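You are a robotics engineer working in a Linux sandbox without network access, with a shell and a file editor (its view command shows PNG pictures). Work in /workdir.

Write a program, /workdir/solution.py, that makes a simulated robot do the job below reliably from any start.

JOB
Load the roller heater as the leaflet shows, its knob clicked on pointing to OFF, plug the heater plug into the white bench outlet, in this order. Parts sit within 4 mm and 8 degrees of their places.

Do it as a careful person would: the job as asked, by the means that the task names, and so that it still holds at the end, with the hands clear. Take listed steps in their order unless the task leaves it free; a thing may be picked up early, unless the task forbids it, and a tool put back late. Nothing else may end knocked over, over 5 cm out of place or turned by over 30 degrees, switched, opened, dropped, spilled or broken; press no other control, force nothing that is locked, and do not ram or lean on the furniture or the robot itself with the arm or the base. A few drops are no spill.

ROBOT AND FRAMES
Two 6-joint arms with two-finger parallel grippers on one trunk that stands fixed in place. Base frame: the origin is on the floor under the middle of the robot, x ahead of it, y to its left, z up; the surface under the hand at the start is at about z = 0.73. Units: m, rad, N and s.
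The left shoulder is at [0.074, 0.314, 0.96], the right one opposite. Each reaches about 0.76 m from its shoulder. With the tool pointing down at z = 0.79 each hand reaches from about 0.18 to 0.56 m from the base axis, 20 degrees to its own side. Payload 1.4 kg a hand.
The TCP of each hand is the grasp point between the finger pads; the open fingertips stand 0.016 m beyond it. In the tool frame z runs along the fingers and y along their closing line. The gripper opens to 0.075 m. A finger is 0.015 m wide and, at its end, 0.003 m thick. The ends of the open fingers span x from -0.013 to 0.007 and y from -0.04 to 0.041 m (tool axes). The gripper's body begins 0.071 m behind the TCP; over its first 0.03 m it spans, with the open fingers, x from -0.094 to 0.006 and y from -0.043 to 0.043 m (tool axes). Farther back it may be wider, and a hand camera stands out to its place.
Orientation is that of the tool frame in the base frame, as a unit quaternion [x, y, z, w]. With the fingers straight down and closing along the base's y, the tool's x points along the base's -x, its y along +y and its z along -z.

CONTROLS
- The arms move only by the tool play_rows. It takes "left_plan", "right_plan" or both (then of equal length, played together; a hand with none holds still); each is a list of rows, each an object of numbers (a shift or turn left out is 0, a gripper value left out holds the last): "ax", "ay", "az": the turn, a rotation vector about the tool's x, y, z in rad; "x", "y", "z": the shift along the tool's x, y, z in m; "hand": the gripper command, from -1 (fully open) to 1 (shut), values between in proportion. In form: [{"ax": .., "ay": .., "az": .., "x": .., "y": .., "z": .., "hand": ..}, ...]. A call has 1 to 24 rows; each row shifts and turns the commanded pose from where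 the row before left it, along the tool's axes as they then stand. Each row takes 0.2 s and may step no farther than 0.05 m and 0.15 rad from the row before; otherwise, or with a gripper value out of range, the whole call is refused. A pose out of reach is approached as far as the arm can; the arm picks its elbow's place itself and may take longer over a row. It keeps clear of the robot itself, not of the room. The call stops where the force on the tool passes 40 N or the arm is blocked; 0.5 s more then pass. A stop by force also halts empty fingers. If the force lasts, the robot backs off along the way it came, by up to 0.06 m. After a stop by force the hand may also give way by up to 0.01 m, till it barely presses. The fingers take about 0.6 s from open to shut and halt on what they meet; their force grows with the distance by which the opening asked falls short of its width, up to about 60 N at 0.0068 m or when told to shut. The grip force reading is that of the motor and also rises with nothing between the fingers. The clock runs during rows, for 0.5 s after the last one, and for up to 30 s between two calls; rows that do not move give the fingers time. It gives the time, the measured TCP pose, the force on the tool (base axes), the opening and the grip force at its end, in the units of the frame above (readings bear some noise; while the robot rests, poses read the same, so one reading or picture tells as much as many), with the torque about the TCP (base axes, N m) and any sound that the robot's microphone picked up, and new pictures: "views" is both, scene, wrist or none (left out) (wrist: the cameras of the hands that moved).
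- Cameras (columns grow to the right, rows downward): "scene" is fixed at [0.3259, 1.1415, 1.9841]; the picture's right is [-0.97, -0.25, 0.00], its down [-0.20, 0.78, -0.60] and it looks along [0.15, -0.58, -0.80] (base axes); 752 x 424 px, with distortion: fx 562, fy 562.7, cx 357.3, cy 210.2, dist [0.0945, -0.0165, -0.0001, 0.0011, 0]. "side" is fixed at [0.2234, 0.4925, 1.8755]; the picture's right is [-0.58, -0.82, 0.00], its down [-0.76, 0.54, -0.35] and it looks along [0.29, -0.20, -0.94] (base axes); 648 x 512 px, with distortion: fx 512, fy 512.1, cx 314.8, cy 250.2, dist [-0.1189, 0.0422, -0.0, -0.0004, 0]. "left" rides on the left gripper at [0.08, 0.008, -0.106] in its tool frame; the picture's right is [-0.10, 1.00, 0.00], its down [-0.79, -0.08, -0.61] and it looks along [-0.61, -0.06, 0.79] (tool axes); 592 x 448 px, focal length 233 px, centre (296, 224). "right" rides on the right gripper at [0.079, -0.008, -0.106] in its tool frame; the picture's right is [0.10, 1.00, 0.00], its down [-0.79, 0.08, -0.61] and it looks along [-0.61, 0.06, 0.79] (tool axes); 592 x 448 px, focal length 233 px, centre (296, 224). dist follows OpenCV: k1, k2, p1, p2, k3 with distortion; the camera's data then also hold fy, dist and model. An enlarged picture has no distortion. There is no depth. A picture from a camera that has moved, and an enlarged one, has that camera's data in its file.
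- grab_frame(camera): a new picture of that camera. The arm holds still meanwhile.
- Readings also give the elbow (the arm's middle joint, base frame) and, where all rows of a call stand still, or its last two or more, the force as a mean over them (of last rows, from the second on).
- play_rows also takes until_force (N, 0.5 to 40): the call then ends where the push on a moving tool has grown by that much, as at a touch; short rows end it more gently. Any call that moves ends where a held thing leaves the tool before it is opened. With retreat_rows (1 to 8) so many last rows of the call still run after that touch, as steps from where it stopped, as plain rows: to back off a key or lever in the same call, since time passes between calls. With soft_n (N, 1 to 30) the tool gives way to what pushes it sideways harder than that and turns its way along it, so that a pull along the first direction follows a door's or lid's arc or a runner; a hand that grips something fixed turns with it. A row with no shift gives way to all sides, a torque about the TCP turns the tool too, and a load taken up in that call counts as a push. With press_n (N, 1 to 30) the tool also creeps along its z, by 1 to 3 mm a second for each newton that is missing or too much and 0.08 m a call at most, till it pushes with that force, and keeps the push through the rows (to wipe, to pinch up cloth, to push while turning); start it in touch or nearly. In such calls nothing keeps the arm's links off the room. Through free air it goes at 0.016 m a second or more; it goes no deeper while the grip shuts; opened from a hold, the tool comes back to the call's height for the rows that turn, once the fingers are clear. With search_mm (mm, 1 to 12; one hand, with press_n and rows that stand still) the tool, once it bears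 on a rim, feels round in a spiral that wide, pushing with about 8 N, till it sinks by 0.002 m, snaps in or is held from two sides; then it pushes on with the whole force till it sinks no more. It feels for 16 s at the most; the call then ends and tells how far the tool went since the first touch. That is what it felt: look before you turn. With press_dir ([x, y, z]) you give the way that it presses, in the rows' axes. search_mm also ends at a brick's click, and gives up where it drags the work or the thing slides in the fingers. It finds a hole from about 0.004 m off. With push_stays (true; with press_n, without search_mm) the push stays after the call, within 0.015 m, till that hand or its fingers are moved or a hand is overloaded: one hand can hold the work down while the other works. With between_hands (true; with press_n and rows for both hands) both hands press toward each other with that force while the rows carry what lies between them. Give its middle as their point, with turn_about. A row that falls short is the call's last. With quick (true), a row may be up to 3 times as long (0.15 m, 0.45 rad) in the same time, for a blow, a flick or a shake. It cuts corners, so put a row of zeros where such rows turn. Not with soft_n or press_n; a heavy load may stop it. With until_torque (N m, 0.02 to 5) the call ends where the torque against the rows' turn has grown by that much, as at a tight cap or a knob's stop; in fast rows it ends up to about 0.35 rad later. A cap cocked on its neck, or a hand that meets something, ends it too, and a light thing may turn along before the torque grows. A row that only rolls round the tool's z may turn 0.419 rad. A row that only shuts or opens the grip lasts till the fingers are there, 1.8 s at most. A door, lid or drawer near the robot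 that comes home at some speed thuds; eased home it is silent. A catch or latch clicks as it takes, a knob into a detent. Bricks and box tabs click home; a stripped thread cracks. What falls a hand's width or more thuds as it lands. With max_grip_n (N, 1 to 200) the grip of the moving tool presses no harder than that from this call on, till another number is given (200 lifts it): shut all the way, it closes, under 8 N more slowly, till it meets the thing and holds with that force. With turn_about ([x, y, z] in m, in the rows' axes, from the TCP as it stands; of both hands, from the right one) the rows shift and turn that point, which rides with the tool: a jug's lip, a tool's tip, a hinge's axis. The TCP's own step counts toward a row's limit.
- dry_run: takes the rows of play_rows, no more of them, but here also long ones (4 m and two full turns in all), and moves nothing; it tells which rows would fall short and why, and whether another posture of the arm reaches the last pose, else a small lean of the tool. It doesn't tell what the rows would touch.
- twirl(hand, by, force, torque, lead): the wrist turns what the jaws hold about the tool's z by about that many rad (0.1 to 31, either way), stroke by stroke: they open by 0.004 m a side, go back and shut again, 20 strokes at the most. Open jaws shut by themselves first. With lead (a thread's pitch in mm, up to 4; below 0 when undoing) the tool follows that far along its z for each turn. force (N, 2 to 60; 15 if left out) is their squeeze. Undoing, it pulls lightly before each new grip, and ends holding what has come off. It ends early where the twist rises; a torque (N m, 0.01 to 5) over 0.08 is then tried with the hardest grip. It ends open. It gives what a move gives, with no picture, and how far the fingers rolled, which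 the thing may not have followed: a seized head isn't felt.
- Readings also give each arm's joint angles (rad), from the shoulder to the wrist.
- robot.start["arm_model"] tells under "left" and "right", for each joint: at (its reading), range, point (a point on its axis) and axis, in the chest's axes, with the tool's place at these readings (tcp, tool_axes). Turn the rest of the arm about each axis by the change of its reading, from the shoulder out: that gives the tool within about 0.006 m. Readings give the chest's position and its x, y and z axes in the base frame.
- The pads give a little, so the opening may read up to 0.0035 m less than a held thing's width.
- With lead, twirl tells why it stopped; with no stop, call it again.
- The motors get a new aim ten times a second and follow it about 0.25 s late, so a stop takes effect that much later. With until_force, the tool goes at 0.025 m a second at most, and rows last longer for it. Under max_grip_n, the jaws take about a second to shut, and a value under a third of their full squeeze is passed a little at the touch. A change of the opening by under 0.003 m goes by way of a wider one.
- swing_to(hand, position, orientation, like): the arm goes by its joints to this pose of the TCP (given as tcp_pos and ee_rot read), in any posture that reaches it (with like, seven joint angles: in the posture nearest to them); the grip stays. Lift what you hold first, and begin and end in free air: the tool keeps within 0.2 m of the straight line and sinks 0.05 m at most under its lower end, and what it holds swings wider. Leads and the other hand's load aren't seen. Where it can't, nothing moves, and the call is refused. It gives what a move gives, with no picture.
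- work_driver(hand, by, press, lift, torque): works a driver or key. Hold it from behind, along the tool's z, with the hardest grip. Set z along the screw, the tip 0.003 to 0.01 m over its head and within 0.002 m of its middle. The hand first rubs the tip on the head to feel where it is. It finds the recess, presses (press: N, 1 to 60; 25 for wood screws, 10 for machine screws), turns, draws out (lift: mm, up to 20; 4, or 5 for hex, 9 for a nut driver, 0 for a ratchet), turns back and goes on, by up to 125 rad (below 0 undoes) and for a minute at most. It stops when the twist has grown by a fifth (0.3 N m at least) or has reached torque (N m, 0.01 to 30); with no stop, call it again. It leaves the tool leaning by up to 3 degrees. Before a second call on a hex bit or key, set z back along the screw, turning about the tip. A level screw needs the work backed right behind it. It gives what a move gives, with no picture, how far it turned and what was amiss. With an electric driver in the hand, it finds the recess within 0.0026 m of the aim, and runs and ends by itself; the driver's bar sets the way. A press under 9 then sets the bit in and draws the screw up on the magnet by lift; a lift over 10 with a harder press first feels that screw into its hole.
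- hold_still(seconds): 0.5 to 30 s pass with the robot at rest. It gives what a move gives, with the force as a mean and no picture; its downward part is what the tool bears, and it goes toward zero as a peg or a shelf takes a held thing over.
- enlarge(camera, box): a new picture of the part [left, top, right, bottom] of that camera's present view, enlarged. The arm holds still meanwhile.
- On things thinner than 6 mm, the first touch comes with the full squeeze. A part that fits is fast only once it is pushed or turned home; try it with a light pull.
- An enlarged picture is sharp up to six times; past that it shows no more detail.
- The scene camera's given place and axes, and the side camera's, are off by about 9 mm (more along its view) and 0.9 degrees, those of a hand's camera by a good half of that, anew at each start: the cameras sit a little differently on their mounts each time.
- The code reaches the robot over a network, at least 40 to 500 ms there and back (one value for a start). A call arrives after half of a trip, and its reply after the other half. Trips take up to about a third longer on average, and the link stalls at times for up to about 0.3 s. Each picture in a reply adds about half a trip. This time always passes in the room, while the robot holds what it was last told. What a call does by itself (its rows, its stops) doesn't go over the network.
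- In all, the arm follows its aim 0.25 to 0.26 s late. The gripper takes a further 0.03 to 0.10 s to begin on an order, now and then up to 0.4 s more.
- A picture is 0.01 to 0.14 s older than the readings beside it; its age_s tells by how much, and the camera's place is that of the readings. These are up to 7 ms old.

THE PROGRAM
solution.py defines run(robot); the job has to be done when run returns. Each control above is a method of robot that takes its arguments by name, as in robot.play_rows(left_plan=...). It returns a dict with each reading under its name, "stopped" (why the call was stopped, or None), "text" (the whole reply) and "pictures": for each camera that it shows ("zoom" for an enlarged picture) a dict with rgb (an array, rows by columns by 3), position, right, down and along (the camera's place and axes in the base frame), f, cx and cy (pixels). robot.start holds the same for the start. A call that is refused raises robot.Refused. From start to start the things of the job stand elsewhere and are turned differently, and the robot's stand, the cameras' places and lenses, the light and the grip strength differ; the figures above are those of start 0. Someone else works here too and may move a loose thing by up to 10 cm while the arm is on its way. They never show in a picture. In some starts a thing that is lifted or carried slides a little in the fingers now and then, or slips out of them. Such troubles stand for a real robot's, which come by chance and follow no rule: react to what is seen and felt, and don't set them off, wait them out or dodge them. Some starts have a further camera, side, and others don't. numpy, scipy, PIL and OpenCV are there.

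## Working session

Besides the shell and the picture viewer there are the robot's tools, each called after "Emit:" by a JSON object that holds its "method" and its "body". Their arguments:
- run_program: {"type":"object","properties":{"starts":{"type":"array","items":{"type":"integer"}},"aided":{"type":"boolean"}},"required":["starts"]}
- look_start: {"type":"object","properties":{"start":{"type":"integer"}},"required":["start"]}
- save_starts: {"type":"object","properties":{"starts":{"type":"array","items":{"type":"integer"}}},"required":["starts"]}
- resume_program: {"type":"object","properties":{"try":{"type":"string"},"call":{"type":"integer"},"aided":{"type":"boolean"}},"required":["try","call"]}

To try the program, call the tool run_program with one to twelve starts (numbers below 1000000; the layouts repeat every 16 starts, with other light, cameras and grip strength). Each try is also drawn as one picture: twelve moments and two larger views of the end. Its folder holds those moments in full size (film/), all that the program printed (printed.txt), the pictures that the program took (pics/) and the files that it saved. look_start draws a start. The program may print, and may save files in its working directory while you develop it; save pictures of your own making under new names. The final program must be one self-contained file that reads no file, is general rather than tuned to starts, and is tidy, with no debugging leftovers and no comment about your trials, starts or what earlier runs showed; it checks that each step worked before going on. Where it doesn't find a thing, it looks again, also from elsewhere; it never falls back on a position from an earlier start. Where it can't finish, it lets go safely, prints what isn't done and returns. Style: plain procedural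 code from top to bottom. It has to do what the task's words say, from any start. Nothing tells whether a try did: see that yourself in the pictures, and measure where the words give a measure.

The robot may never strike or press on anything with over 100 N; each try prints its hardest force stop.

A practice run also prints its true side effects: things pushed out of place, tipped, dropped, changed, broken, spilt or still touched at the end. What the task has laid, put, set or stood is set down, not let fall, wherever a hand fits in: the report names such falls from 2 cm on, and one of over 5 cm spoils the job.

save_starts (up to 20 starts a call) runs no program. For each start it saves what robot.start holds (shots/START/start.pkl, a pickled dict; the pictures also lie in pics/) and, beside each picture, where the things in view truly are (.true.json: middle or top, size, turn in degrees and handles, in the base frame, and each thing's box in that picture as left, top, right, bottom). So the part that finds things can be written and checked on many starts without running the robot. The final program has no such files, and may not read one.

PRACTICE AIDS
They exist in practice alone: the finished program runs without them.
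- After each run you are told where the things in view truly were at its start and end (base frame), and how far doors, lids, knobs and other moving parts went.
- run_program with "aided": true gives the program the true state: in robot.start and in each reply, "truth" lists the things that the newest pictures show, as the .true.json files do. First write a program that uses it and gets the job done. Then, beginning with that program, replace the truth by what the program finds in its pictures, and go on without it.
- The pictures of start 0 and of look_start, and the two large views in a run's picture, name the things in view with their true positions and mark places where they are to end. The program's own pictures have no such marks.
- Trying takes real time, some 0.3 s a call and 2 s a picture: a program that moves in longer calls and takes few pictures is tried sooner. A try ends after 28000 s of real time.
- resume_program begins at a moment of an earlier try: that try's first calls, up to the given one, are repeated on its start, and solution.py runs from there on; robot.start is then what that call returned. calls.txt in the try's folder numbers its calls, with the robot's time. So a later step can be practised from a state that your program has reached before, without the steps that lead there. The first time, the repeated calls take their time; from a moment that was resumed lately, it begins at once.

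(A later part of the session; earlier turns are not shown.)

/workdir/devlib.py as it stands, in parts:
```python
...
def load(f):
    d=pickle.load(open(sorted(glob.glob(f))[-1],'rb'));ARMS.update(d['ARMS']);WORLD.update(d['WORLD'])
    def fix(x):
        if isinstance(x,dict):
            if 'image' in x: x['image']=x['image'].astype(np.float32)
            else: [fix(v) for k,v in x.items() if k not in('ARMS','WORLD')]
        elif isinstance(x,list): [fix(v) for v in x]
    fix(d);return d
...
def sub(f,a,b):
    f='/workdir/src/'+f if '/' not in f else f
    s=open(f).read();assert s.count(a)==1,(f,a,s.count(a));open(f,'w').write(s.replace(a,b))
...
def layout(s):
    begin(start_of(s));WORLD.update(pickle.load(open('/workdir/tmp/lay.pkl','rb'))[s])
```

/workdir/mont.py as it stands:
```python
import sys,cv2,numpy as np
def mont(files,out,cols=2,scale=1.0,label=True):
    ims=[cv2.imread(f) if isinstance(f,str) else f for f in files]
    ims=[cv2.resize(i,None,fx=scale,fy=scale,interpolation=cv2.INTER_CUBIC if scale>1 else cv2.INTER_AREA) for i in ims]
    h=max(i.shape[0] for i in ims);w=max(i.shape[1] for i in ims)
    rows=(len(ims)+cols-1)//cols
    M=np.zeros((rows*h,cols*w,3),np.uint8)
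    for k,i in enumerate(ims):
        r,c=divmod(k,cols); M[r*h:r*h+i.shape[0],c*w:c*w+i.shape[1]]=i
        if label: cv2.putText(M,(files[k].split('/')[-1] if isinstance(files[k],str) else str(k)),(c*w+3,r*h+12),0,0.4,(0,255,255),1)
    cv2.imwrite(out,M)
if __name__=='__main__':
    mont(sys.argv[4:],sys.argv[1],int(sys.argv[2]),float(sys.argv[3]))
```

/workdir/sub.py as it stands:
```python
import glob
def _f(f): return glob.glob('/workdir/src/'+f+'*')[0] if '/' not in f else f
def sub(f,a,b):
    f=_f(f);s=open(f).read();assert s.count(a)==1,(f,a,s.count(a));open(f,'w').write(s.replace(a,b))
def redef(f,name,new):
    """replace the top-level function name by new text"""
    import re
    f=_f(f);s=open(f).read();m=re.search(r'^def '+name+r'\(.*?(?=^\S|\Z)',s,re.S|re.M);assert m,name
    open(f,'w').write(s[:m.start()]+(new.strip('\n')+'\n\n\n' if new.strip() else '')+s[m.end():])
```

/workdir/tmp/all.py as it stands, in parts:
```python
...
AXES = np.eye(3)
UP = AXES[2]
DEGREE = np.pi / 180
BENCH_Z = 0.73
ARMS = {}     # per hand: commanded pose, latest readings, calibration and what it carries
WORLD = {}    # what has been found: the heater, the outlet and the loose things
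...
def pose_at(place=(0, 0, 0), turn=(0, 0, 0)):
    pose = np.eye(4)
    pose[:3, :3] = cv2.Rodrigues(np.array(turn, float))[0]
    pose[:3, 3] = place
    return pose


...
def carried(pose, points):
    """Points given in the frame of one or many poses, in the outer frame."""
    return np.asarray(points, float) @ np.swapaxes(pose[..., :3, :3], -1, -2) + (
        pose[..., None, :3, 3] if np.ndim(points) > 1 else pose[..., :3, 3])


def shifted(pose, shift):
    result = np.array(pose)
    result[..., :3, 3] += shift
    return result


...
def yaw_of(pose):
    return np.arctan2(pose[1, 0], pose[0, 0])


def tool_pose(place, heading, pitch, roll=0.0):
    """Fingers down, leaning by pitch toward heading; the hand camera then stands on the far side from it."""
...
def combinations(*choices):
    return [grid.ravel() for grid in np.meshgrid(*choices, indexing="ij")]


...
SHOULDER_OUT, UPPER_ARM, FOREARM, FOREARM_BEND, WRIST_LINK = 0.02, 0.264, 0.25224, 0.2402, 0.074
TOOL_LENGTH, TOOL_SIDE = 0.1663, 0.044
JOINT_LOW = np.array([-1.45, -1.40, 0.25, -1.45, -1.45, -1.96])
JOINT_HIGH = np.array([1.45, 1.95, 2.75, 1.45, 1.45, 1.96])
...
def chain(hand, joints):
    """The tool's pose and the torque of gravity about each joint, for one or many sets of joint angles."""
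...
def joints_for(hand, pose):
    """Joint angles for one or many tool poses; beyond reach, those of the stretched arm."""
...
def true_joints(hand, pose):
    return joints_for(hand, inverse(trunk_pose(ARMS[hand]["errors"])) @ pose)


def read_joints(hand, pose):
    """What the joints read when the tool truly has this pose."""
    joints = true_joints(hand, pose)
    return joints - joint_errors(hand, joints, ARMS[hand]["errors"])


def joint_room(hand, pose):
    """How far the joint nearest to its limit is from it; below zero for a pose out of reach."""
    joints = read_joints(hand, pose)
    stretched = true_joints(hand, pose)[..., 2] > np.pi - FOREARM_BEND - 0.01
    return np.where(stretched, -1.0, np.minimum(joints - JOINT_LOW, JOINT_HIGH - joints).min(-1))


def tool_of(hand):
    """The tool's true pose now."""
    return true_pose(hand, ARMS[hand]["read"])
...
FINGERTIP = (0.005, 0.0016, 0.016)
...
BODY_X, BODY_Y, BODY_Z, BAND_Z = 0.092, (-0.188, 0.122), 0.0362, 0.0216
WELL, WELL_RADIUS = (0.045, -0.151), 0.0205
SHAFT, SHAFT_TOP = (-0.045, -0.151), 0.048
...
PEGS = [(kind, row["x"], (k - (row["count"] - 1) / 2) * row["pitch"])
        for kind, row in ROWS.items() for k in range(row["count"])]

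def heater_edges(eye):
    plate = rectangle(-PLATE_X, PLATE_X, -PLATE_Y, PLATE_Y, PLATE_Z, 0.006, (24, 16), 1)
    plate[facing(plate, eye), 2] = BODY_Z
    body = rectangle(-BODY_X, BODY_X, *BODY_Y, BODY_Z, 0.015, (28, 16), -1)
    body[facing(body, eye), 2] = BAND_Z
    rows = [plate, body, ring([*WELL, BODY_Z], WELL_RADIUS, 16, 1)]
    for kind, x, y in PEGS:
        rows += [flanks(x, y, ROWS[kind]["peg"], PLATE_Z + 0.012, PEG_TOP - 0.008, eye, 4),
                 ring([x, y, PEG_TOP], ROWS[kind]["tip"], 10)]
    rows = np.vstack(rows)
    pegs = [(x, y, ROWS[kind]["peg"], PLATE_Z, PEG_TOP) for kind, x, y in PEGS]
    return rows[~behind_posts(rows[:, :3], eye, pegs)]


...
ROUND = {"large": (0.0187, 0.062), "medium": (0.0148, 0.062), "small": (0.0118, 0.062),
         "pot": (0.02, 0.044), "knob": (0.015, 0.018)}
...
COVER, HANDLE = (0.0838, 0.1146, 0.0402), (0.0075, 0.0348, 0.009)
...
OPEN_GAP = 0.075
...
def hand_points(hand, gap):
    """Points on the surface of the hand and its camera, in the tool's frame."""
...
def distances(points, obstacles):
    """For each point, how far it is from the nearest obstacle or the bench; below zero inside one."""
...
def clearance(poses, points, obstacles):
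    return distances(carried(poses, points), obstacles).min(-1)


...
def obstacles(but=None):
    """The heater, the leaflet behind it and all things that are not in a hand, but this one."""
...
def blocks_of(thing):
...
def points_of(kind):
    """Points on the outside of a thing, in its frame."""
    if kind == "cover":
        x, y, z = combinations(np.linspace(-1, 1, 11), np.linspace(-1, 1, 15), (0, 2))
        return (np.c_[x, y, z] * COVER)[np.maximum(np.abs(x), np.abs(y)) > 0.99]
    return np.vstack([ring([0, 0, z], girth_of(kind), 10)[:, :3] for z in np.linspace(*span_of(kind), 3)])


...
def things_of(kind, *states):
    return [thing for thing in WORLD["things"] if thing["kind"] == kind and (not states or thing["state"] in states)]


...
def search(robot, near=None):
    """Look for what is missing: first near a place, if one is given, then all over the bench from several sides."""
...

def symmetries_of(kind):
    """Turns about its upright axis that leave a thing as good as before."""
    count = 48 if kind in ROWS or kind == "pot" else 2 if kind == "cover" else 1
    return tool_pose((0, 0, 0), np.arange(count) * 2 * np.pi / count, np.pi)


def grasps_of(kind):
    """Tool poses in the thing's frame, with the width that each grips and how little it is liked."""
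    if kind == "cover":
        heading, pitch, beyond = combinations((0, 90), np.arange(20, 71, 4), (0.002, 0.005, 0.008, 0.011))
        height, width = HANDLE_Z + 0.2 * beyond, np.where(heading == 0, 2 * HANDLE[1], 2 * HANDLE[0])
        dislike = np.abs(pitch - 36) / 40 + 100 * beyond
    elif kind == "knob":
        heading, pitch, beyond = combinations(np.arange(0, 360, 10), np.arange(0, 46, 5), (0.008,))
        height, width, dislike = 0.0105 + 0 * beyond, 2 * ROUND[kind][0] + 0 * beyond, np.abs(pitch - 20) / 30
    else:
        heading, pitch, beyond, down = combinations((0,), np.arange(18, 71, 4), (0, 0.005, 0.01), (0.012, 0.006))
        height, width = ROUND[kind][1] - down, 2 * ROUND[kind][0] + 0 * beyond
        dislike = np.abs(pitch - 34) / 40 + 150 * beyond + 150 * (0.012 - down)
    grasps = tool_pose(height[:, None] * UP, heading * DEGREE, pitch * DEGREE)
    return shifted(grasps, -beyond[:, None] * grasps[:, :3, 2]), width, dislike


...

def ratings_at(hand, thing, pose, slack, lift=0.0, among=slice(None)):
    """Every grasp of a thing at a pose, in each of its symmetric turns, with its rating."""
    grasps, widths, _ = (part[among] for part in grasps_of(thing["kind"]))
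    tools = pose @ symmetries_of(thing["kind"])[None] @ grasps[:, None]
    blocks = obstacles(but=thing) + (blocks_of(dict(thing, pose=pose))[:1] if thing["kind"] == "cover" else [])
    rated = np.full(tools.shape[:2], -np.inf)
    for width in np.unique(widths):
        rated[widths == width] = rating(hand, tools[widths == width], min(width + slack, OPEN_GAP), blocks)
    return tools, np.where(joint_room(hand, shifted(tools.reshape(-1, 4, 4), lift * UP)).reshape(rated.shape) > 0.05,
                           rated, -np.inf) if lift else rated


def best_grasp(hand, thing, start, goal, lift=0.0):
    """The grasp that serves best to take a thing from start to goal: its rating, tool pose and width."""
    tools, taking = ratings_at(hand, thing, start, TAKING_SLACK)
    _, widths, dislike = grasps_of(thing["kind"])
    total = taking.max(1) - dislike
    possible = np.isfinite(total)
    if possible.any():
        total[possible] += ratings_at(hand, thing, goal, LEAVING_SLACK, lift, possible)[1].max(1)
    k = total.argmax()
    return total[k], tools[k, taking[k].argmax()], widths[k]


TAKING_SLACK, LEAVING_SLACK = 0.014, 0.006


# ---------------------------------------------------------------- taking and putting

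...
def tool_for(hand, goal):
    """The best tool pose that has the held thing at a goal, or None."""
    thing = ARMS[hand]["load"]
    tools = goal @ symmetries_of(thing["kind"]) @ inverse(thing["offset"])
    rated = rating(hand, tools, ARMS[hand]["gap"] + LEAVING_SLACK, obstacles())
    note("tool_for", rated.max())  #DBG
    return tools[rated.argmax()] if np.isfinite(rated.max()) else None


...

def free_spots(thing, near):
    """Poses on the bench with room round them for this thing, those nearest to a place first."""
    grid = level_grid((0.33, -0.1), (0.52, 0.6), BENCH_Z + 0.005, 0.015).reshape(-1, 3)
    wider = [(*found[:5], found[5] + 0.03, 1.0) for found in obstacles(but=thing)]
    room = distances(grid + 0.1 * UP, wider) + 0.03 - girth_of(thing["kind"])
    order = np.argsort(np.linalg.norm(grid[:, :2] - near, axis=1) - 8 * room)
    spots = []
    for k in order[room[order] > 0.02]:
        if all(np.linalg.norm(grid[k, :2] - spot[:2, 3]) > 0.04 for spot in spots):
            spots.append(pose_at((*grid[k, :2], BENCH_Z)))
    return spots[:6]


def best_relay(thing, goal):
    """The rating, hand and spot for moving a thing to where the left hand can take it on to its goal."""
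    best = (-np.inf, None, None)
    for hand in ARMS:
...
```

```bash
cd /workdir; cat > t12.py <<'EOF'
from devlib import *
import re
d=load('runs/015*/d*dry.pkl')
print(d['out'][7][-1][:700])
for hand,y,z,pitch,sw,P,t in d['out']:
    m=re.search(r'row (\d+): ([^;)]*)',t)
    if m and 'body' in m[2]:
        k=int(m[1])-1;T=P[k];print(hand[0],y,z,pitch,sw,'x %.2f'%T[0,3],'cam',carried(T,(.08,0,-.106)),'wrist',carried(T,(-.044,0,-.166)),np.round(joints_for(hand,T)[:4],2))
EOF
python t12.py
```

```text
left hand would fall short: row 18, 19, 20, 21, 22, 23 (row 18: the arm would meet the robot's body; short by 0.004 m and 0.0 rad; no clear posture reaches the last pose from here)
l -0.1 0.745 10 0 x 0.22 cam [ 0.184 -0.01   0.835] wrist [ 0.225 -0.113  0.916] [-1.19  0.87  1.62  0.57]
l -0.1 0.745 30 0 x 0.23 cam [0.182 0.013 0.797] wrist [ 0.212 -0.059  0.911] [-1.17  0.68  1.16 -0.04]
l -0.1 0.745 50 0 x 0.23 cam [0.178 0.022 0.752] wrist [ 0.191 -0.009  0.885] [-1.17  0.67  0.82 -0.73]
l -0.1 0.78 10 0 x 0.22 cam [ 0.184 -0.01   0.87 ] wrist [ 0.225 -0.113  0.951] [-1.19  0.8   1.64  0.66]
l -0.1 0.78 30 0 x 0.23 cam [0.182 0.013 0.832] wrist [ 0.212 -0.059  0.946] [-1.17  0.59  1.18  0.07]
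l -0.1 0.78 50 0 x 0.23 cam [0.178 0.022 0.787] wrist [ 0.191 -0.009  0.92 ] [-1.17  0.53  0.81 -0.6 ]
l -0.1 0.78 25 60 x 0.30 cam [ 0.183 -0.102  0.842] wrist [ 0.27  -0.101  0.949] [-1.09  0.82  1.67  0.64]
l -0.1 0.78 25 -60 x 0.24 cam [ 0.309 -0.005  0.842] wrist [ 0.258 -0.075  0.949] [-1.09  0.73  1.5   0.56]
l -0.1 0.87 30 0 x 0.19 cam [0.152 0.016 0.922] wrist [ 0.176 -0.057  1.036] [-1.26  0.35  1.24  0.37]
l -0.1 0.87 50 0 x 0.19 cam [0.149 0.026 0.877] wrist [ 0.159 -0.006  1.01 ] [-1.26  0.19  0.83 -0.23]
l 0 0.745 10 0 x 0.22 cam [0.174 0.086 0.835] wrist [ 0.227 -0.013  0.916] [-1.08  0.61  1.11  0.32]
l 0 0.745 30 0 x 0.23 cam [0.17  0.106 0.797] wrist [0.208 0.039 0.911] [-1.06  0.47  0.74 -0.25]
l 0 0.745 50 0 x 0.23 cam [0.165 0.115 0.752] wrist [0.181 0.086 0.885] [-1.06  0.56  0.43 -1.  ]
l 0 0.78 10 0 x 0.22 cam [0.174 0.086 0.87 ] wrist [ 0.227 -0.013  0.951] [-1.08  0.52  1.14  0.44]
l 0 0.78 30 0 x 0.23 cam [0.17  0.106 0.832] wrist [0.208 0.039 0.946] [-1.06  0.34  0.76 -0.1 ]
l 0 0.78 50 0 x 0.24 cam [0.172 0.114 0.787] wrist [0.189 0.085 0.92 ] [-1.03  0.36  0.45 -0.79]
l 0 0.78 25 60 x 0.30 cam [ 0.184 -0.018  0.842] wrist [ 0.27  -0.005  0.949] [-0.97  0.56  1.2   0.44]
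l 0 0.78 25 -60 x 0.23 cam [0.289 0.101 0.842] wrist [0.245 0.026 0.949] [-0.98  0.45  1.01  0.36]
l 0 0.87 10 0 x 0.19 cam [0.151 0.089 0.96 ] wrist [ 0.196 -0.013  1.041] [-1.16  0.29  1.22  0.76]
l 0 0.87 30 0 x 0.19 cam [0.141 0.112 0.922] wrist [0.172 0.041 1.036] [-1.16  0.02  0.84  0.29]
l 0 0.87 50 0 x 0.19 cam [0.137 0.122 0.877] wrist [0.151 0.091 1.01 ] [-1.16 -0.16  0.47 -0.24]
l 0.1 0.745 10 0 x 0.24 cam [0.175 0.172 0.835] wrist [0.25  0.089 0.916] [-0.84  0.43  0.78  0.17]
l 0.1 0.745 30 0 x 0.27 cam [0.181 0.184 0.797] wrist [0.237 0.131 0.911] [-0.76  0.35  0.51 -0.37]
l 0.1 0.745 50 0 x 0.24 cam [0.151 0.199 0.752] wrist [0.174 0.173 0.885] [-0.84  0.59  0.14 -1.32]
l 0.1 0.78 10 0 x 0.22 cam [0.159 0.176 0.87 ] wrist [0.229 0.089 0.951] [-0.9   0.27  0.75  0.3 ]
l 0.1 0.78 30 0 x 0.27 cam [0.181 0.184 0.832] wrist [0.237 0.131 0.946] [-0.76  0.18  0.53 -0.17]
l 0.1 0.78 50 0 x 0.28 cam [0.182 0.189 0.787] wrist [0.207 0.167 0.92 ] [-0.74  0.26  0.23 -0.9 ]
l 0.1 0.78 25 60 x 0.30 cam [0.19  0.06  0.842] wrist [0.272 0.09  0.949] [-0.78  0.36  0.87  0.31]
l 0.1 0.78 25 -60 x 0.23 cam [0.269 0.21  0.842] wrist [0.24  0.129 0.949] [-0.76  0.21  0.66  0.25]
l 0.1 0.87 10 0 x 0.19 cam [0.137 0.181 0.96 ] wrist [0.198 0.088 1.041] [-0.99 -0.03  0.85  0.71]
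l 0.1 0.87 30 0 x 0.19 cam [0.123 0.203 0.922] wrist [0.166 0.138 1.036] [-0.99 -0.35  0.54  0.37]
l 0.1 0.87 50 0 x 0.19 cam [0.118 0.211 0.877] wrist [0.136 0.183 1.01 ] [-0.99 -0.68  0.21  0.02]
l 0.2 0.745 10 0 x 0.27 cam [0.182 0.242 0.835] wrist [0.283 0.194 0.916] [-0.44  0.35  0.62  0.1 ]
l 0.2 0.745 30 0 x 0.30 cam [0.187 0.247 0.797] wrist [0.259 0.217 0.911] [-0.39  0.29  0.38 -0.43]
l 0.2 0.78 10 0 x 0.20 cam [0.121 0.256 0.87 ] wrist [0.212 0.192 0.951] [-0.62 -0.    0.42  0.24]
l 0.2 0.78 30 0 x 0.30 cam [0.187 0.247 0.832] wrist [0.259 0.217 0.946] [-0.39  0.09  0.41 -0.2 ]
l 0.2 0.78 50 0 x 0.31 cam [0.187 0.249 0.787] wrist [0.218 0.237 0.92 ] [-0.38  0.22  0.12 -0.97]
l 0.2 0.78 25 60 x 0.28 cam [0.185 0.132 0.842] wrist [0.255 0.182 0.949] [-0.54  0.15  0.57  0.24]
l 0.2 0.78 25 -60 x 0.22 cam [0.224 0.317 0.842] wrist [0.221 0.23  0.949] [-0.41 -0.03  0.37  0.24]
l 0.2 0.87 10 0 x 0.21 cam [0.129 0.254 0.96 ] wrist [0.222 0.192 1.041] [-0.59 -0.27  0.65  0.75]
l 0.2 0.87 30 0 x 0.24 cam [0.133 0.259 0.922] wrist [0.201 0.222 1.036] [-0.51 -0.53  0.45  0.45]
l 0.2 0.87 50 0 x 0.24 cam [0.124 0.264 0.877] wrist [0.154 0.248 1.01 ] [-0.51 -0.96  0.16  0.25]
l 0.3 0.745 10 0 x 0.28 cam [0.183 0.3   0.835] wrist [0.295 0.3   0.916] [0.   0.31 0.57 0.08]
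l 0.3 0.745 30 0 x 0.31 cam [0.188 0.3   0.797] wrist [0.265 0.3   0.911] [ 0.    0.27  0.34 -0.45]
l 0.3 0.78 10 0 x 0.22 cam [0.123 0.3   0.87 ] wrist [0.235 0.3   0.951] [ 0.   -0.05  0.37  0.24]
l 0.3 0.78 30 0 x 0.31 cam [0.188 0.3   0.832] wrist [0.265 0.3   0.946] [ 0.    0.05  0.37 -0.2 ]
l 0.3 0.78 50 0 x 0.32 cam [0.187 0.3   0.787] wrist [0.221 0.3   0.92 ] [ 0.    0.2   0.09 -0.99]
l 0.3 0.78 25 60 x 0.25 cam [0.191 0.198 0.842] wrist [0.235 0.274 0.949] [-0.15 -0.03  0.38  0.24]
l 0.3 0.78 25 -60 x 0.23 cam [0.171 0.402 0.842] wrist [0.215 0.326 0.949] [ 0.17 -0.11  0.31  0.25]
l 0.3 0.87 10 0 x 0.24 cam [0.143 0.3   0.96 ] wrist [0.255 0.3   1.041] [ 0.   -0.27  0.65  0.75]
l 0.3 0.87 30 0 x 0.26 cam [0.138 0.3   0.922] wrist [0.215 0.3   1.036] [ 0.   -0.56  0.43  0.47]
l 0.3 0.87 50 0 x 0.26 cam [0.127 0.3   0.877] wrist [0.161 0.3   1.01 ] [ 0.   -1.02  0.15  0.3 ]
l 0.4 0.745 10 0 x 0.27 cam [0.182 0.358 0.835] wrist [0.283 0.406 0.916] [0.44 0.35 0.62 0.1 ]
l 0.4 0.745 30 0 x 0.30 cam [0.187 0.353 0.797] wrist [0.259 0.383 0.911] [ 0.39  0.29  0.38 -0.43]
l 0.4 0.78 10 0 x 0.20 cam [0.121 0.344 0.87 ] wrist [0.212 0.408 0.951] [ 0.62 -0.    0.42  0.24]
l 0.4 0.78 30 0 x 0.30 cam [0.187 0.353 0.832] wrist [0.259 0.383 0.946] [ 0.39  0.09  0.41 -0.2 ]
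l 0.4 0.78 50 0 x 0.31 cam [0.187 0.351 0.787] wrist [0.218 0.363 0.92 ] [ 0.38  0.22  0.12 -0.97]
l 0.4 0.78 25 60 x 0.22 cam [0.224 0.283 0.842] wrist [0.221 0.37  0.949] [ 0.41 -0.03  0.37  0.24]
l 0.4 0.78 25 -60 x 0.21 cam [0.105 0.452 0.842] wrist [0.183 0.413 0.949] [ 0.75 -0.07  0.34  0.24]
l 0.4 0.87 10 0 x 0.21 cam [0.129 0.346 0.96 ] wrist [0.222 0.408 1.041] [ 0.59 -0.27  0.65  0.75]
l 0.4 0.87 30 0 x 0.24 cam [0.133 0.341 0.922] wrist [0.201 0.378 1.036] [ 0.51 -0.53  0.45  0.45]
l 0.4 0.87 50 0 x 0.25 cam [0.133 0.338 0.877] wrist [0.162 0.354 1.01 ] [ 0.48 -0.88  0.17  0.18]
l 0.5 0.745 10 0 x 0.26 cam [0.191 0.431 0.835] wrist [0.27  0.51  0.916] [0.79 0.47 0.84 0.2 ]
l 0.5 0.745 30 0 x 0.28 cam [0.19  0.418 0.797] wrist [0.247 0.47  0.911] [ 0.74  0.37  0.54 -0.35]
l 0.5 0.745 50 0 x 0.25 cam [0.159 0.404 0.752] wrist [0.182 0.428 0.885] [ 0.81  0.57  0.16 -1.29]
l 0.5 0.78 30 0 x 0.28 cam [0.19  0.418 0.832] wrist [0.247 0.47  0.946] [ 0.74  0.2   0.56 -0.17]
l 0.5 0.78 50 0 x 0.29 cam [0.19  0.413 0.787] wrist [0.215 0.435 0.92 ] [ 0.72  0.28  0.26 -0.89]
l 0.5 0.87 50 0 x 0.20 cam [0.124 0.391 0.877] wrist [0.143 0.419 1.01 ] [ 0.96 -0.63  0.23 -0.01]
r -0.3 0.78 10 0 x 0.22 cam [ 0.123 -0.3    0.87 ] wrist [ 0.235 -0.3    0.951] [ 0.   -0.05  0.37  0.24]
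r -0.3 0.78 30 0 x 0.31 cam [ 0.188 -0.3    0.832] wrist [ 0.265 -0.3    0.946] [ 0.    0.05  0.37 -0.2 ]
r -0.3 0.78 50 0 x 0.32 cam [ 0.187 -0.3    0.787] wrist [ 0.221 -0.3    0.92 ] [ 0.    0.2   0.09 -0.99]
r -0.3 0.78 25 60 x 0.23 cam [ 0.171 -0.402  0.842] wrist [ 0.215 -0.326  0.949] [-0.17 -0.11  0.31  0.25]
r -0.3 0.78 25 -60 x 0.25 cam [ 0.191 -0.198  0.842] wrist [ 0.235 -0.274  0.949] [ 0.15 -0.03  0.38  0.24]
r -0.15 0.78 10 0 x 0.21 cam [ 0.141 -0.219  0.87 ] wrist [ 0.22  -0.14   0.951] [0.79 0.14 0.57 0.26]
r -0.15 0.78 30 0 x 0.28 cam [ 0.179 -0.219  0.832] wrist [ 0.243 -0.175  0.946] [ 0.6   0.11  0.44 -0.19]
r -0.15 0.78 50 0 x 0.29 cam [ 0.179 -0.222  0.787] wrist [ 0.207 -0.204  0.92 ] [ 0.58  0.23  0.14 -0.96]
r -0.15 0.78 25 60 x 0.23 cam [ 0.253 -0.265  0.842] wrist [ 0.236 -0.18   0.949] [0.6  0.1  0.51 0.23]
r -0.15 0.78 25 -60 x 0.29 cam [ 0.185 -0.097  0.842] wrist [ 0.263 -0.136  0.949] [0.68 0.25 0.7  0.27]
r 0 0.78 10 0 x 0.22 cam [ 0.174 -0.086  0.87 ] wrist [0.227 0.013 0.951] [1.08 0.52 1.14 0.44]
r 0 0.78 30 0 x 0.23 cam [ 0.17  -0.106  0.832] wrist [ 0.208 -0.039  0.946] [ 1.06  0.34  0.76 -0.1 ]
r 0 0.78 50 0 x 0.25 cam [ 0.179 -0.112  0.787] wrist [ 0.197 -0.084  0.92 ] [ 1.01  0.37  0.47 -0.77]
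r 0 0.78 25 60 x 0.23 cam [ 0.289 -0.101  0.842] wrist [ 0.245 -0.026  0.949] [0.98 0.45 1.01 0.36]
r 0 0.78 25 -60 x 0.30 cam [0.184 0.018 0.842] wrist [0.27  0.005 0.949] [0.97 0.56 1.2  0.44]
r 0.1 0.78 10 0 x 0.22 cam [0.184 0.01  0.87 ] wrist [0.225 0.113 0.951] [1.19 0.8  1.64 0.66]
r 0.1 0.78 30 0 x 0.23 cam [ 0.182 -0.013  0.832] wrist [0.212 0.059 0.946] [1.17 0.59 1.18 0.07]
r 0.1 0.78 50 0 x 0.24 cam [ 0.186 -0.021  0.787] wrist [0.199 0.01  0.92 ] [ 1.15  0.54  0.83 -0.59]
r 0.1 0.78 25 60 x 0.24 cam [0.309 0.005 0.842] wrist [0.258 0.075 0.949] [1.09 0.73 1.5  0.56]
r 0.1 0.78 25 -60 x 0.30 cam [0.183 0.102 0.842] wrist [0.27  0.101 0.949] [1.09 0.82 1.67 0.64]
```

```bash
cd /workdir; cat > tmp/ed.py <<'EOF'
import sys; sys.path.insert(0,'/workdir')
from sub import *
redef('20','joint_room','''
def joint_room(hand, pose):
    """How far the joint nearest to its limit is from it; below zero out of reach or too near the robot's body."""
    joints = read_joints(hand, pose)
    camera = carried(chain(hand, joints)[0], ARMS[hand]["mount"][:3, 3])
    room = np.minimum(np.minimum(joints - JOINT_LOW, JOINT_HIGH - joints).min(-1),
                      15 * (camera[..., 0] - np.where(camera[..., 2] < 0.88, 0.194, 0.162)))
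    return np.where(true_joints(hand, pose)[..., 2] > STRAIGHT_ELBOW - 0.01, -1.0, room)
''')
sub('20','TOOL_LENGTH, TOOL_SIDE','STRAIGHT_ELBOW = np.pi - FOREARM_BEND\nTOOL_LENGTH, TOOL_SIDE')
sub('25','''

def heater_edges''','''# Where the foot of each part comes to rest, and how far above that it first meets the heater.
SEAT_Z = {"large": 0.042, "medium": 0.042, "small": 0.042, "knob": BODY_Z, "pot": BAND_Z, "cover": BODY_Z}
ENTRY = {"large": 0.0475, "medium": 0.0475, "small": 0.0475, "knob": 0.012, "pot": 0.015, "cover": 0.068}


def heater_edges''')
redef('55','rating','''
def rating(hand, tools, gap, blocks, lift=0.008):
    """How good tool poses are for coming down to them from lift above: zero at best, minus infinity at worst."""
    shape, tools = tools.shape[:-2], tools.reshape(-1, 4, 4)
    lifted = shifted(tools, lift * UP)
    room = np.minimum(joint_room(hand, tools), joint_room(hand, lifted))
    result, fit = np.full(len(tools), -np.inf), room > 0
    if fit.any():
        away = distances(carried(tools[fit], hand_points(hand, gap)), blocks)
        joints = true_joints(hand, lifted[fit])
        cost = (3 * np.log1p(np.exp(-away / 0.003).sum(1)) + 2 * np.exp(-room[fit] / 0.1)
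                + 2 * np.exp(-(STRAIGHT_ELBOW - joints[:, 2]) ** 2 / 0.15) + 0.3 * (joints[:, 4:] ** 2).sum(1))
        result[fit] = np.where(away.min(1) < 0.0015, -np.inf, -cost)
    return result.reshape(shape)
''')
redef('55','ratings_at','''
def lift_for(kind, pose):
    """From how high above a pose a thing has to come straight down to it."""
    return ENTRY[kind] + 0.016 if pose[2, 3] > BENCH_Z + 0.02 else 0.008


def ratings_at(hand, thing, pose, slack, among=slice(None)):
    """Every grasp of a thing at a pose, in each of its symmetric turns, with its rating."""
    kind = thing["kind"]
    grasps, widths, _ = (part[among] for part in grasps_of(kind))
    tools = pose @ symmetries_of(kind)[None] @ grasps[:, None]
    blocks = obstacles(but=thing) + (blocks_of(dict(thing, pose=pose))[:1] if kind == "cover" else [])
    rated = np.full(tools.shape[:2], -np.inf)
    for width in np.unique(widths):
        rated[widths == width] = rating(hand, tools[widths == width], min(width + slack, OPEN_GAP), blocks,
                                        lift_for(kind, pose))
    return tools, rated
''')
sub('55','def best_grasp(hand, thing, start, goal, lift=0.0)','def best_grasp(hand, thing, start, goal)')
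sub('55','LEAVING_SLACK, lift, possible','LEAVING_SLACK, possible')
sub('55','''

TAKING_SLACK, LEAVING_SLACK = 0.014, 0.006
''','')
sub('55','''def symmetries_of''','''TAKING_SLACK, LEAVING_SLACK = 0.014, 0.006    # how much wider than a thing the fingers stand


def symmetries_of''')
sub('55','count = 48 if','count = 36 if')
sub('55','np.arange(18, 71, 4), (0, 0.005, 0.01), (0.012, 0.006))','np.arange(10, 71, 4), (0, 0.005, 0.01), (0.012, 0.006))')
sub('55','np.arange(20, 71, 4)','np.arange(12, 71, 4)')
sub('60','ARMS[hand]["gap"] + LEAVING_SLACK, obstacles())','min(ARMS[hand]["gap"] + LEAVING_SLACK, OPEN_GAP), obstacles(),\n                   lift_for(thing["kind"], goal))')
redef('70','free_spots','''
def free_spots(thing, near):
    """Poses on the bench with room round them for this thing, those nearest to a place first."""
    kind = thing["kind"]
    turns = {"cover": np.arange(-90, 90, 15), "knob": np.arange(0, 360, 45)}.get(kind, [0])
    x, y, turn = combinations(np.arange(0.35, 0.53, 0.02), np.arange(-0.08, 0.66, 0.02), turns)
    poses = tool_pose(np.c_[x, y, 0 * x + BENCH_Z], turn * DEGREE, np.pi)
    blocks = [(*found[:6], 2.0) for found in obstacles(but=thing)]
    room = clearance(shifted(poses, UP), points_of(kind), blocks)
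    order = np.argsort(np.hypot(x - near[0], y - near[1]) - 8 * room)
    spots = []
    for pose in poses[order[room[order] > 0.015]]:
        if len(spots) < 6 * len(turns) and all(np.linalg.norm(pose - spot) > 0.05 for spot in spots):
            spots.append(pose)
    return spots
''')
EOF
python tmp/ed.py; cat > t13.py <<'EOF'
from devlib import *
def pitch(T): return round(np.arccos(-T[2,2])/DEGREE)
def fill():
    for k,x,y in PEGS:
        t=things_of(k,'loose')[0];t.update(pose=WORLD['heater']@pose_at((x,y,.042)),state='placed')
if __name__=='__main__':
  for s in range(16):
    layout(s);fill();o=[]
    for k,xy in (('knob',SHAFT),('pot',WELL),('cover',(0,0))):
        t=things_of(k)[0];g=WORLD['heater']@pose_at((*xy,SEAT_Z[k]))
        sc,T,w=best_grasp('left',t,t['pose'],g);t0=time.time()
        o.append('%s(%.2f,%.2f) %.1f@%d w%d'%(k,*t['pose'][:2,3],sc,pitch(T),w*1e3))
        if sc<-3:
            b,h,sp=best_relay(t,g);o.append('-> relay %.1f %s %s %.0fs'%(b,h,None if sp is None else (sp[:2,3],round(yaw_of(sp)/DEGREE)),time.time()-t0))
        t.update(pose=g,state='placed')
    print(s,*o,sep=' | ')
EOF
time python t13.py
```

```text
0 | knob(0.38,0.44) -10.5@10 w30 | -> relay -10.3 left (array([0.37, 0.34]), 45) 6s | pot(0.49,0.69) -2.3@34 w40 | cover(0.65,0.61) -8.4@60 w69 | -> relay -8.5 left (array([0.41, 0.54]), 45) 6s
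1 | knob(0.46,0.44) -11.0@10 w30 | -> relay -10.4 left (array([0.39, 0.4 ]), 90) 10s | pot(0.41,0.49) -2.3@34 w40 | cover(0.62,0.70) -9.0@68 w69 | -> relay -9.0 left (array([0.43, 0.08]), -15) 5s
2 | knob(0.47,0.45) -12.1@0 w30 | -> relay -10.8 left (array([0.41, 0.22]), -90) 10s | pot(0.48,0.65) -2.4@50 w40 | cover(0.63,0.55) -7.8@48 w69 | -> relay -7.8 left (array([0.41, 0.48]), 30) 6s
3 | knob(0.52,0.55) -11.6@10 w30 | -> relay -11.5 left (array([0.35, 0.32]), 0) 9s | pot(0.42,0.71) -2.3@34 w40 | cover(0.58,0.75) -8.0@56 w69 | -> relay -8.0 left (array([0.39, 0.6 ]), 45) 5s
4 | knob(0.43,0.58) -11.4@10 w30 | -> relay -10.5 left (array([0.41, 0.38]), -45) 8s | pot(0.46,0.44) -2.3@34 w40 | cover(0.65,0.62) -8.6@64 w69 | -> relay -8.7 left (array([0.41, 0.54]), 45) 6s
5 | knob(0.45,0.45) -10.2@10 w30 | -> relay -10.2 left (array([0.39, 0.4 ]), 45) 11s | pot(0.50,0.53) -2.3@34 w40 | cover(0.61,0.65) -7.5@48 w69 | -> relay -7.5 left (array([0.45, 0.58]), 30) 5s
6 | knob(0.46,0.38) -10.6@10 w30 | -> relay -10.4 left (array([0.41, 0.22]), 0) 10s | pot(0.51,0.43) -2.4@50 w40 | cover(0.65,0.56) -7.8@48 w69 | -> relay -7.8 left (array([0.41, 0.48]), 30) 6s
7 | knob(0.48,0.38) -11.6@10 w30 | -> relay -10.5 left (array([0.41, 0.22]), -45) 10s | pot(0.57,0.45) -2.4@50 w40 | cover(0.65,0.64) -8.2@60 w69 | -> relay -8.3 left (array([0.41, 0.5 ]), 30) 5s
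8 | knob(0.39,0.36) -11.5@10 w30 | -> relay -10.6 left (array([0.41, 0.38]), -45) 8s | pot(0.46,0.45) -2.3@34 w40 | cover(0.57,0.66) -7.8@48 w69 | -> relay -7.8 left (array([0.39, 0.54]), 30) 6s
9 | knob(0.43,0.46) -11.5@10 w30 | -> relay -10.6 left (array([0.43, 0.42]), -45) 11s | pot(0.38,0.38) -2.4@34 w40 | cover(0.60,0.63) -inf@12 w69 | -> relay -7.4 left (array([0.43, 0.52]), -45) 5s
10 | knob(0.42,0.41) -10.2@10 w30 | -> relay -10.2 left (array([0.41, 0.3 ]), 0) 8s | pot(0.39,0.48) -2.3@34 w40 | cover(0.58,0.77) -inf@12 w69 | -> relay -inf None None 0s
11 | knob(0.39,0.19) -10.4@10 w30 | -> relay -10.3 left (array([0.35, 0.24]), 45) 9s | pot(0.42,0.47) -2.4@34 w40 | cover(0.62,0.57) -inf@12 w69 | -> relay -7.4 left (array([0.39, 0.52]), -45) 6s
12 | knob(0.43,0.39) -11.0@10 w30 | -> relay -10.4 left (array([0.41, 0.38]), 90) 10s | pot(0.42,0.49) -2.3@34 w40 | cover(0.58,0.65) -inf@12 w69 | -> relay -7.5 left (array([0.43, 0.52]), -45) 5s
13 | knob(0.41,0.74) -inf@0 w30 | -> relay -inf None None 0s | pot(0.39,0.48) -2.3@34 w40 | cover(0.58,0.61) -7.6@40 w69 | -> relay -7.6 left (array([0.41, 0.54]), 30) 6s
14 | knob(0.44,0.47) -11.2@10 w30 | -> relay -10.4 left (array([0.41, 0.22]), 45) 6s | pot(0.46,0.36) -2.4@50 w40 | cover(0.60,0.57) -9.6@68 w69 | -> relay -7.3 left (array([0.43, 0.5 ]), -90) 6s
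15 | knob(0.46,0.33) -11.3@10 w30 | -> relay -10.7 left (array([0.37, 0.26]), -90) 9s | pot(0.50,0.60) -2.3@50 w40 | cover(0.68,0.70) -inf@12 w69 | -> relay -9.7 left (array([0.43, 0.52]), -45) 5s
real	4m4.404s
user	3m49.015s
sys	0m1.581s
```

```bash
cd /workdir; cat > tmp/ed.py <<'EOF'
import sys; sys.path.insert(0,'/workdir')
from sub import *
redef('55','grasps_of','''
def grasps_of(kind):
    """Tool poses in the thing's frame, with the width that each grips and how little it is liked.

    Beyond tells how far past the TCP the fingers meet the thing; low things are gripped just over their floor.
    """
    along = 0
    if kind == "cover":
        way, pitch, beyond = combinations((0, 1, 2), np.arange(12, 77, 4), (0.008, 0.011))
        heading, along, floor = 90 * (way > 0), -0.02 * (way > 1), 2 * COVER[2] + 0.0035
        width, dislike = np.where(way > 0, 2 * HANDLE[0], 2 * HANDLE[1]), ((pitch - 36) / 16) ** 2 + 100 * beyond + way / 4
    elif kind == "knob":
        heading, pitch, beyond = combinations(np.arange(0, 360, 10), np.arange(0, 56, 5), (0.009,))
        floor, width, dislike = 0.0045, 2 * ROUND[kind][0] + 0 * beyond, np.abs(pitch - 20) / 30
    else:
        heading, pitch, beyond, down = combinations((0,), np.arange(10, 71, 4), (0, 0.005, 0.01), (0.012, 0.006))
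        floor, width = None, 2 * ROUND[kind][0] + 0 * beyond
        dislike = np.abs(pitch - 34) / 40 + 150 * beyond + 150 * (0.012 - down)
    grasps = tool_pose((0, 0, 0), heading * DEGREE, pitch * DEGREE)
    grasps = shifted(grasps, np.outer(along, AXES[1]) - beyond[:, None] * grasps[:, :3, 2])
    lowest = carried(grasps, FINGERTIP)[:, 2]
    return shifted(grasps, np.outer(ROUND[kind][1] - down if floor is None else floor - lowest, UP)), width, dislike
''')
redef('55','rating','''
def rating(hand, tools, gap, blocks, lift=0.008):
    """How good tool poses are for coming down to them from lift above: zero at best, minus infinity at worst."""
    shape, tools = tools.shape[:-2], tools.reshape(-1, 4, 4)
    lifted = shifted(tools, lift * UP)
    room = np.minimum(joint_room(hand, tools), joint_room(hand, lifted))
    result, fit = np.full(len(tools), -np.inf), room > 0
    if fit.any():
        local = hand_points(hand, gap)
        points, tips = carried(tools[fit], local), local[:, 2] > -0.015
        away = distances(points, blocks)
        touching = away.min(1) < 0.0015
        away[:, tips] = distances(points[:, tips] + 0.01 * UP, blocks)
        joints = true_joints(hand, lifted[fit])
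        cost = (3 * np.log1p(np.exp(-away / 0.003).sum(1)) + 2 * np.exp(-room[fit] / 0.1)
                + 2 * np.exp(-(STRAIGHT_ELBOW - joints[:, 2]) ** 2 / 0.15) + 0.3 * (joints[:, 4:] ** 2).sum(1))
        result[fit] = np.where(touching, -np.inf, -cost)
    return result.reshape(shape)
''')
EOF
python tmp/ed.py; sed -i 's/if sc<-3:/if sc<-3.5:/' t13.py;  time python t13.py | sed 's/array//g'
```

```text
0 | knob(0.38,0.44) -0.8@20 w30 | pot(0.49,0.69) -0.8@46 w40 | cover(0.65,0.61) -3.8@56 w69 | -> relay -3.8 left (([0.41, 0.54]), 45) 6s
1 | knob(0.46,0.44) -1.3@20 w30 | pot(0.41,0.49) -0.8@46 w40 | cover(0.62,0.70) -5.7@64 w69 | -> relay -5.8 left (([0.43, 0.08]), -15) 6s
2 | knob(0.47,0.45) -2.8@20 w30 | pot(0.48,0.65) -0.9@46 w40 | cover(0.63,0.55) -2.2@48 w69
3 | knob(0.52,0.55) -0.5@20 w30 | pot(0.42,0.71) -0.8@46 w40 | cover(0.58,0.75) -2.9@52 w69
4 | knob(0.43,0.58) -1.6@20 w30 | pot(0.46,0.44) -0.8@46 w40 | cover(0.65,0.62) -4.4@60 w69 | -> relay -4.4 left (([0.41, 0.54]), 45) 6s
5 | knob(0.45,0.45) -0.6@20 w30 | pot(0.50,0.53) -0.9@46 w40 | cover(0.61,0.65) -1.9@44 w69
6 | knob(0.46,0.38) -0.7@20 w30 | pot(0.51,0.43) -0.9@46 w40 | cover(0.65,0.56) -2.2@48 w69
7 | knob(0.48,0.38) -0.6@20 w30 | pot(0.57,0.45) -0.9@46 w40 | cover(0.65,0.64) -3.3@56 w69
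8 | knob(0.39,0.36) -1.8@20 w30 | pot(0.46,0.45) -0.8@46 w40 | cover(0.57,0.66) -2.2@44 w69
9 | knob(0.43,0.46) -1.8@20 w30 | pot(0.38,0.38) -1.2@46 w40 | cover(0.60,0.63) -inf@12 w69 | -> relay -1.9 left (([0.45, 0.58]), -75) 6s
10 | knob(0.42,0.41) -0.5@20 w30 | pot(0.39,0.48) -0.8@46 w40 | cover(0.58,0.77) -10.7@72 w15 | -> relay -7.5 left (([0.41, 0.54]), -15) 5s
11 | knob(0.39,0.19) -0.6@20 w30 | pot(0.42,0.47) -0.9@46 w40 | cover(0.62,0.57) -inf@12 w69 | -> relay -2.0 left (([0.47, 0.52]), -45) 6s
12 | knob(0.43,0.39) -1.3@20 w30 | pot(0.42,0.49) -0.8@46 w40 | cover(0.58,0.65) -inf@12 w69 | -> relay -2.1 left (([0.43, 0.52]), -45) 5s
13 | knob(0.41,0.74) -0.7@25 w30 | pot(0.39,0.48) -0.9@46 w40 | cover(0.58,0.61) -1.8@44 w69
14 | knob(0.44,0.47) -1.1@20 w30 | pot(0.46,0.36) -0.9@46 w40 | cover(0.60,0.57) -6.2@64 w69 | -> relay -1.9 left (([0.43, 0.5 ]), -90) 7s
15 | knob(0.46,0.33) -0.6@20 w30 | pot(0.50,0.60) -0.8@46 w40 | cover(0.68,0.70) -inf@12 w69 | -> relay -5.7 left (([0.43, 0.52]), -45) 5s
real	1m16.378s
user	1m13.076s
sys	0m1.105s
```

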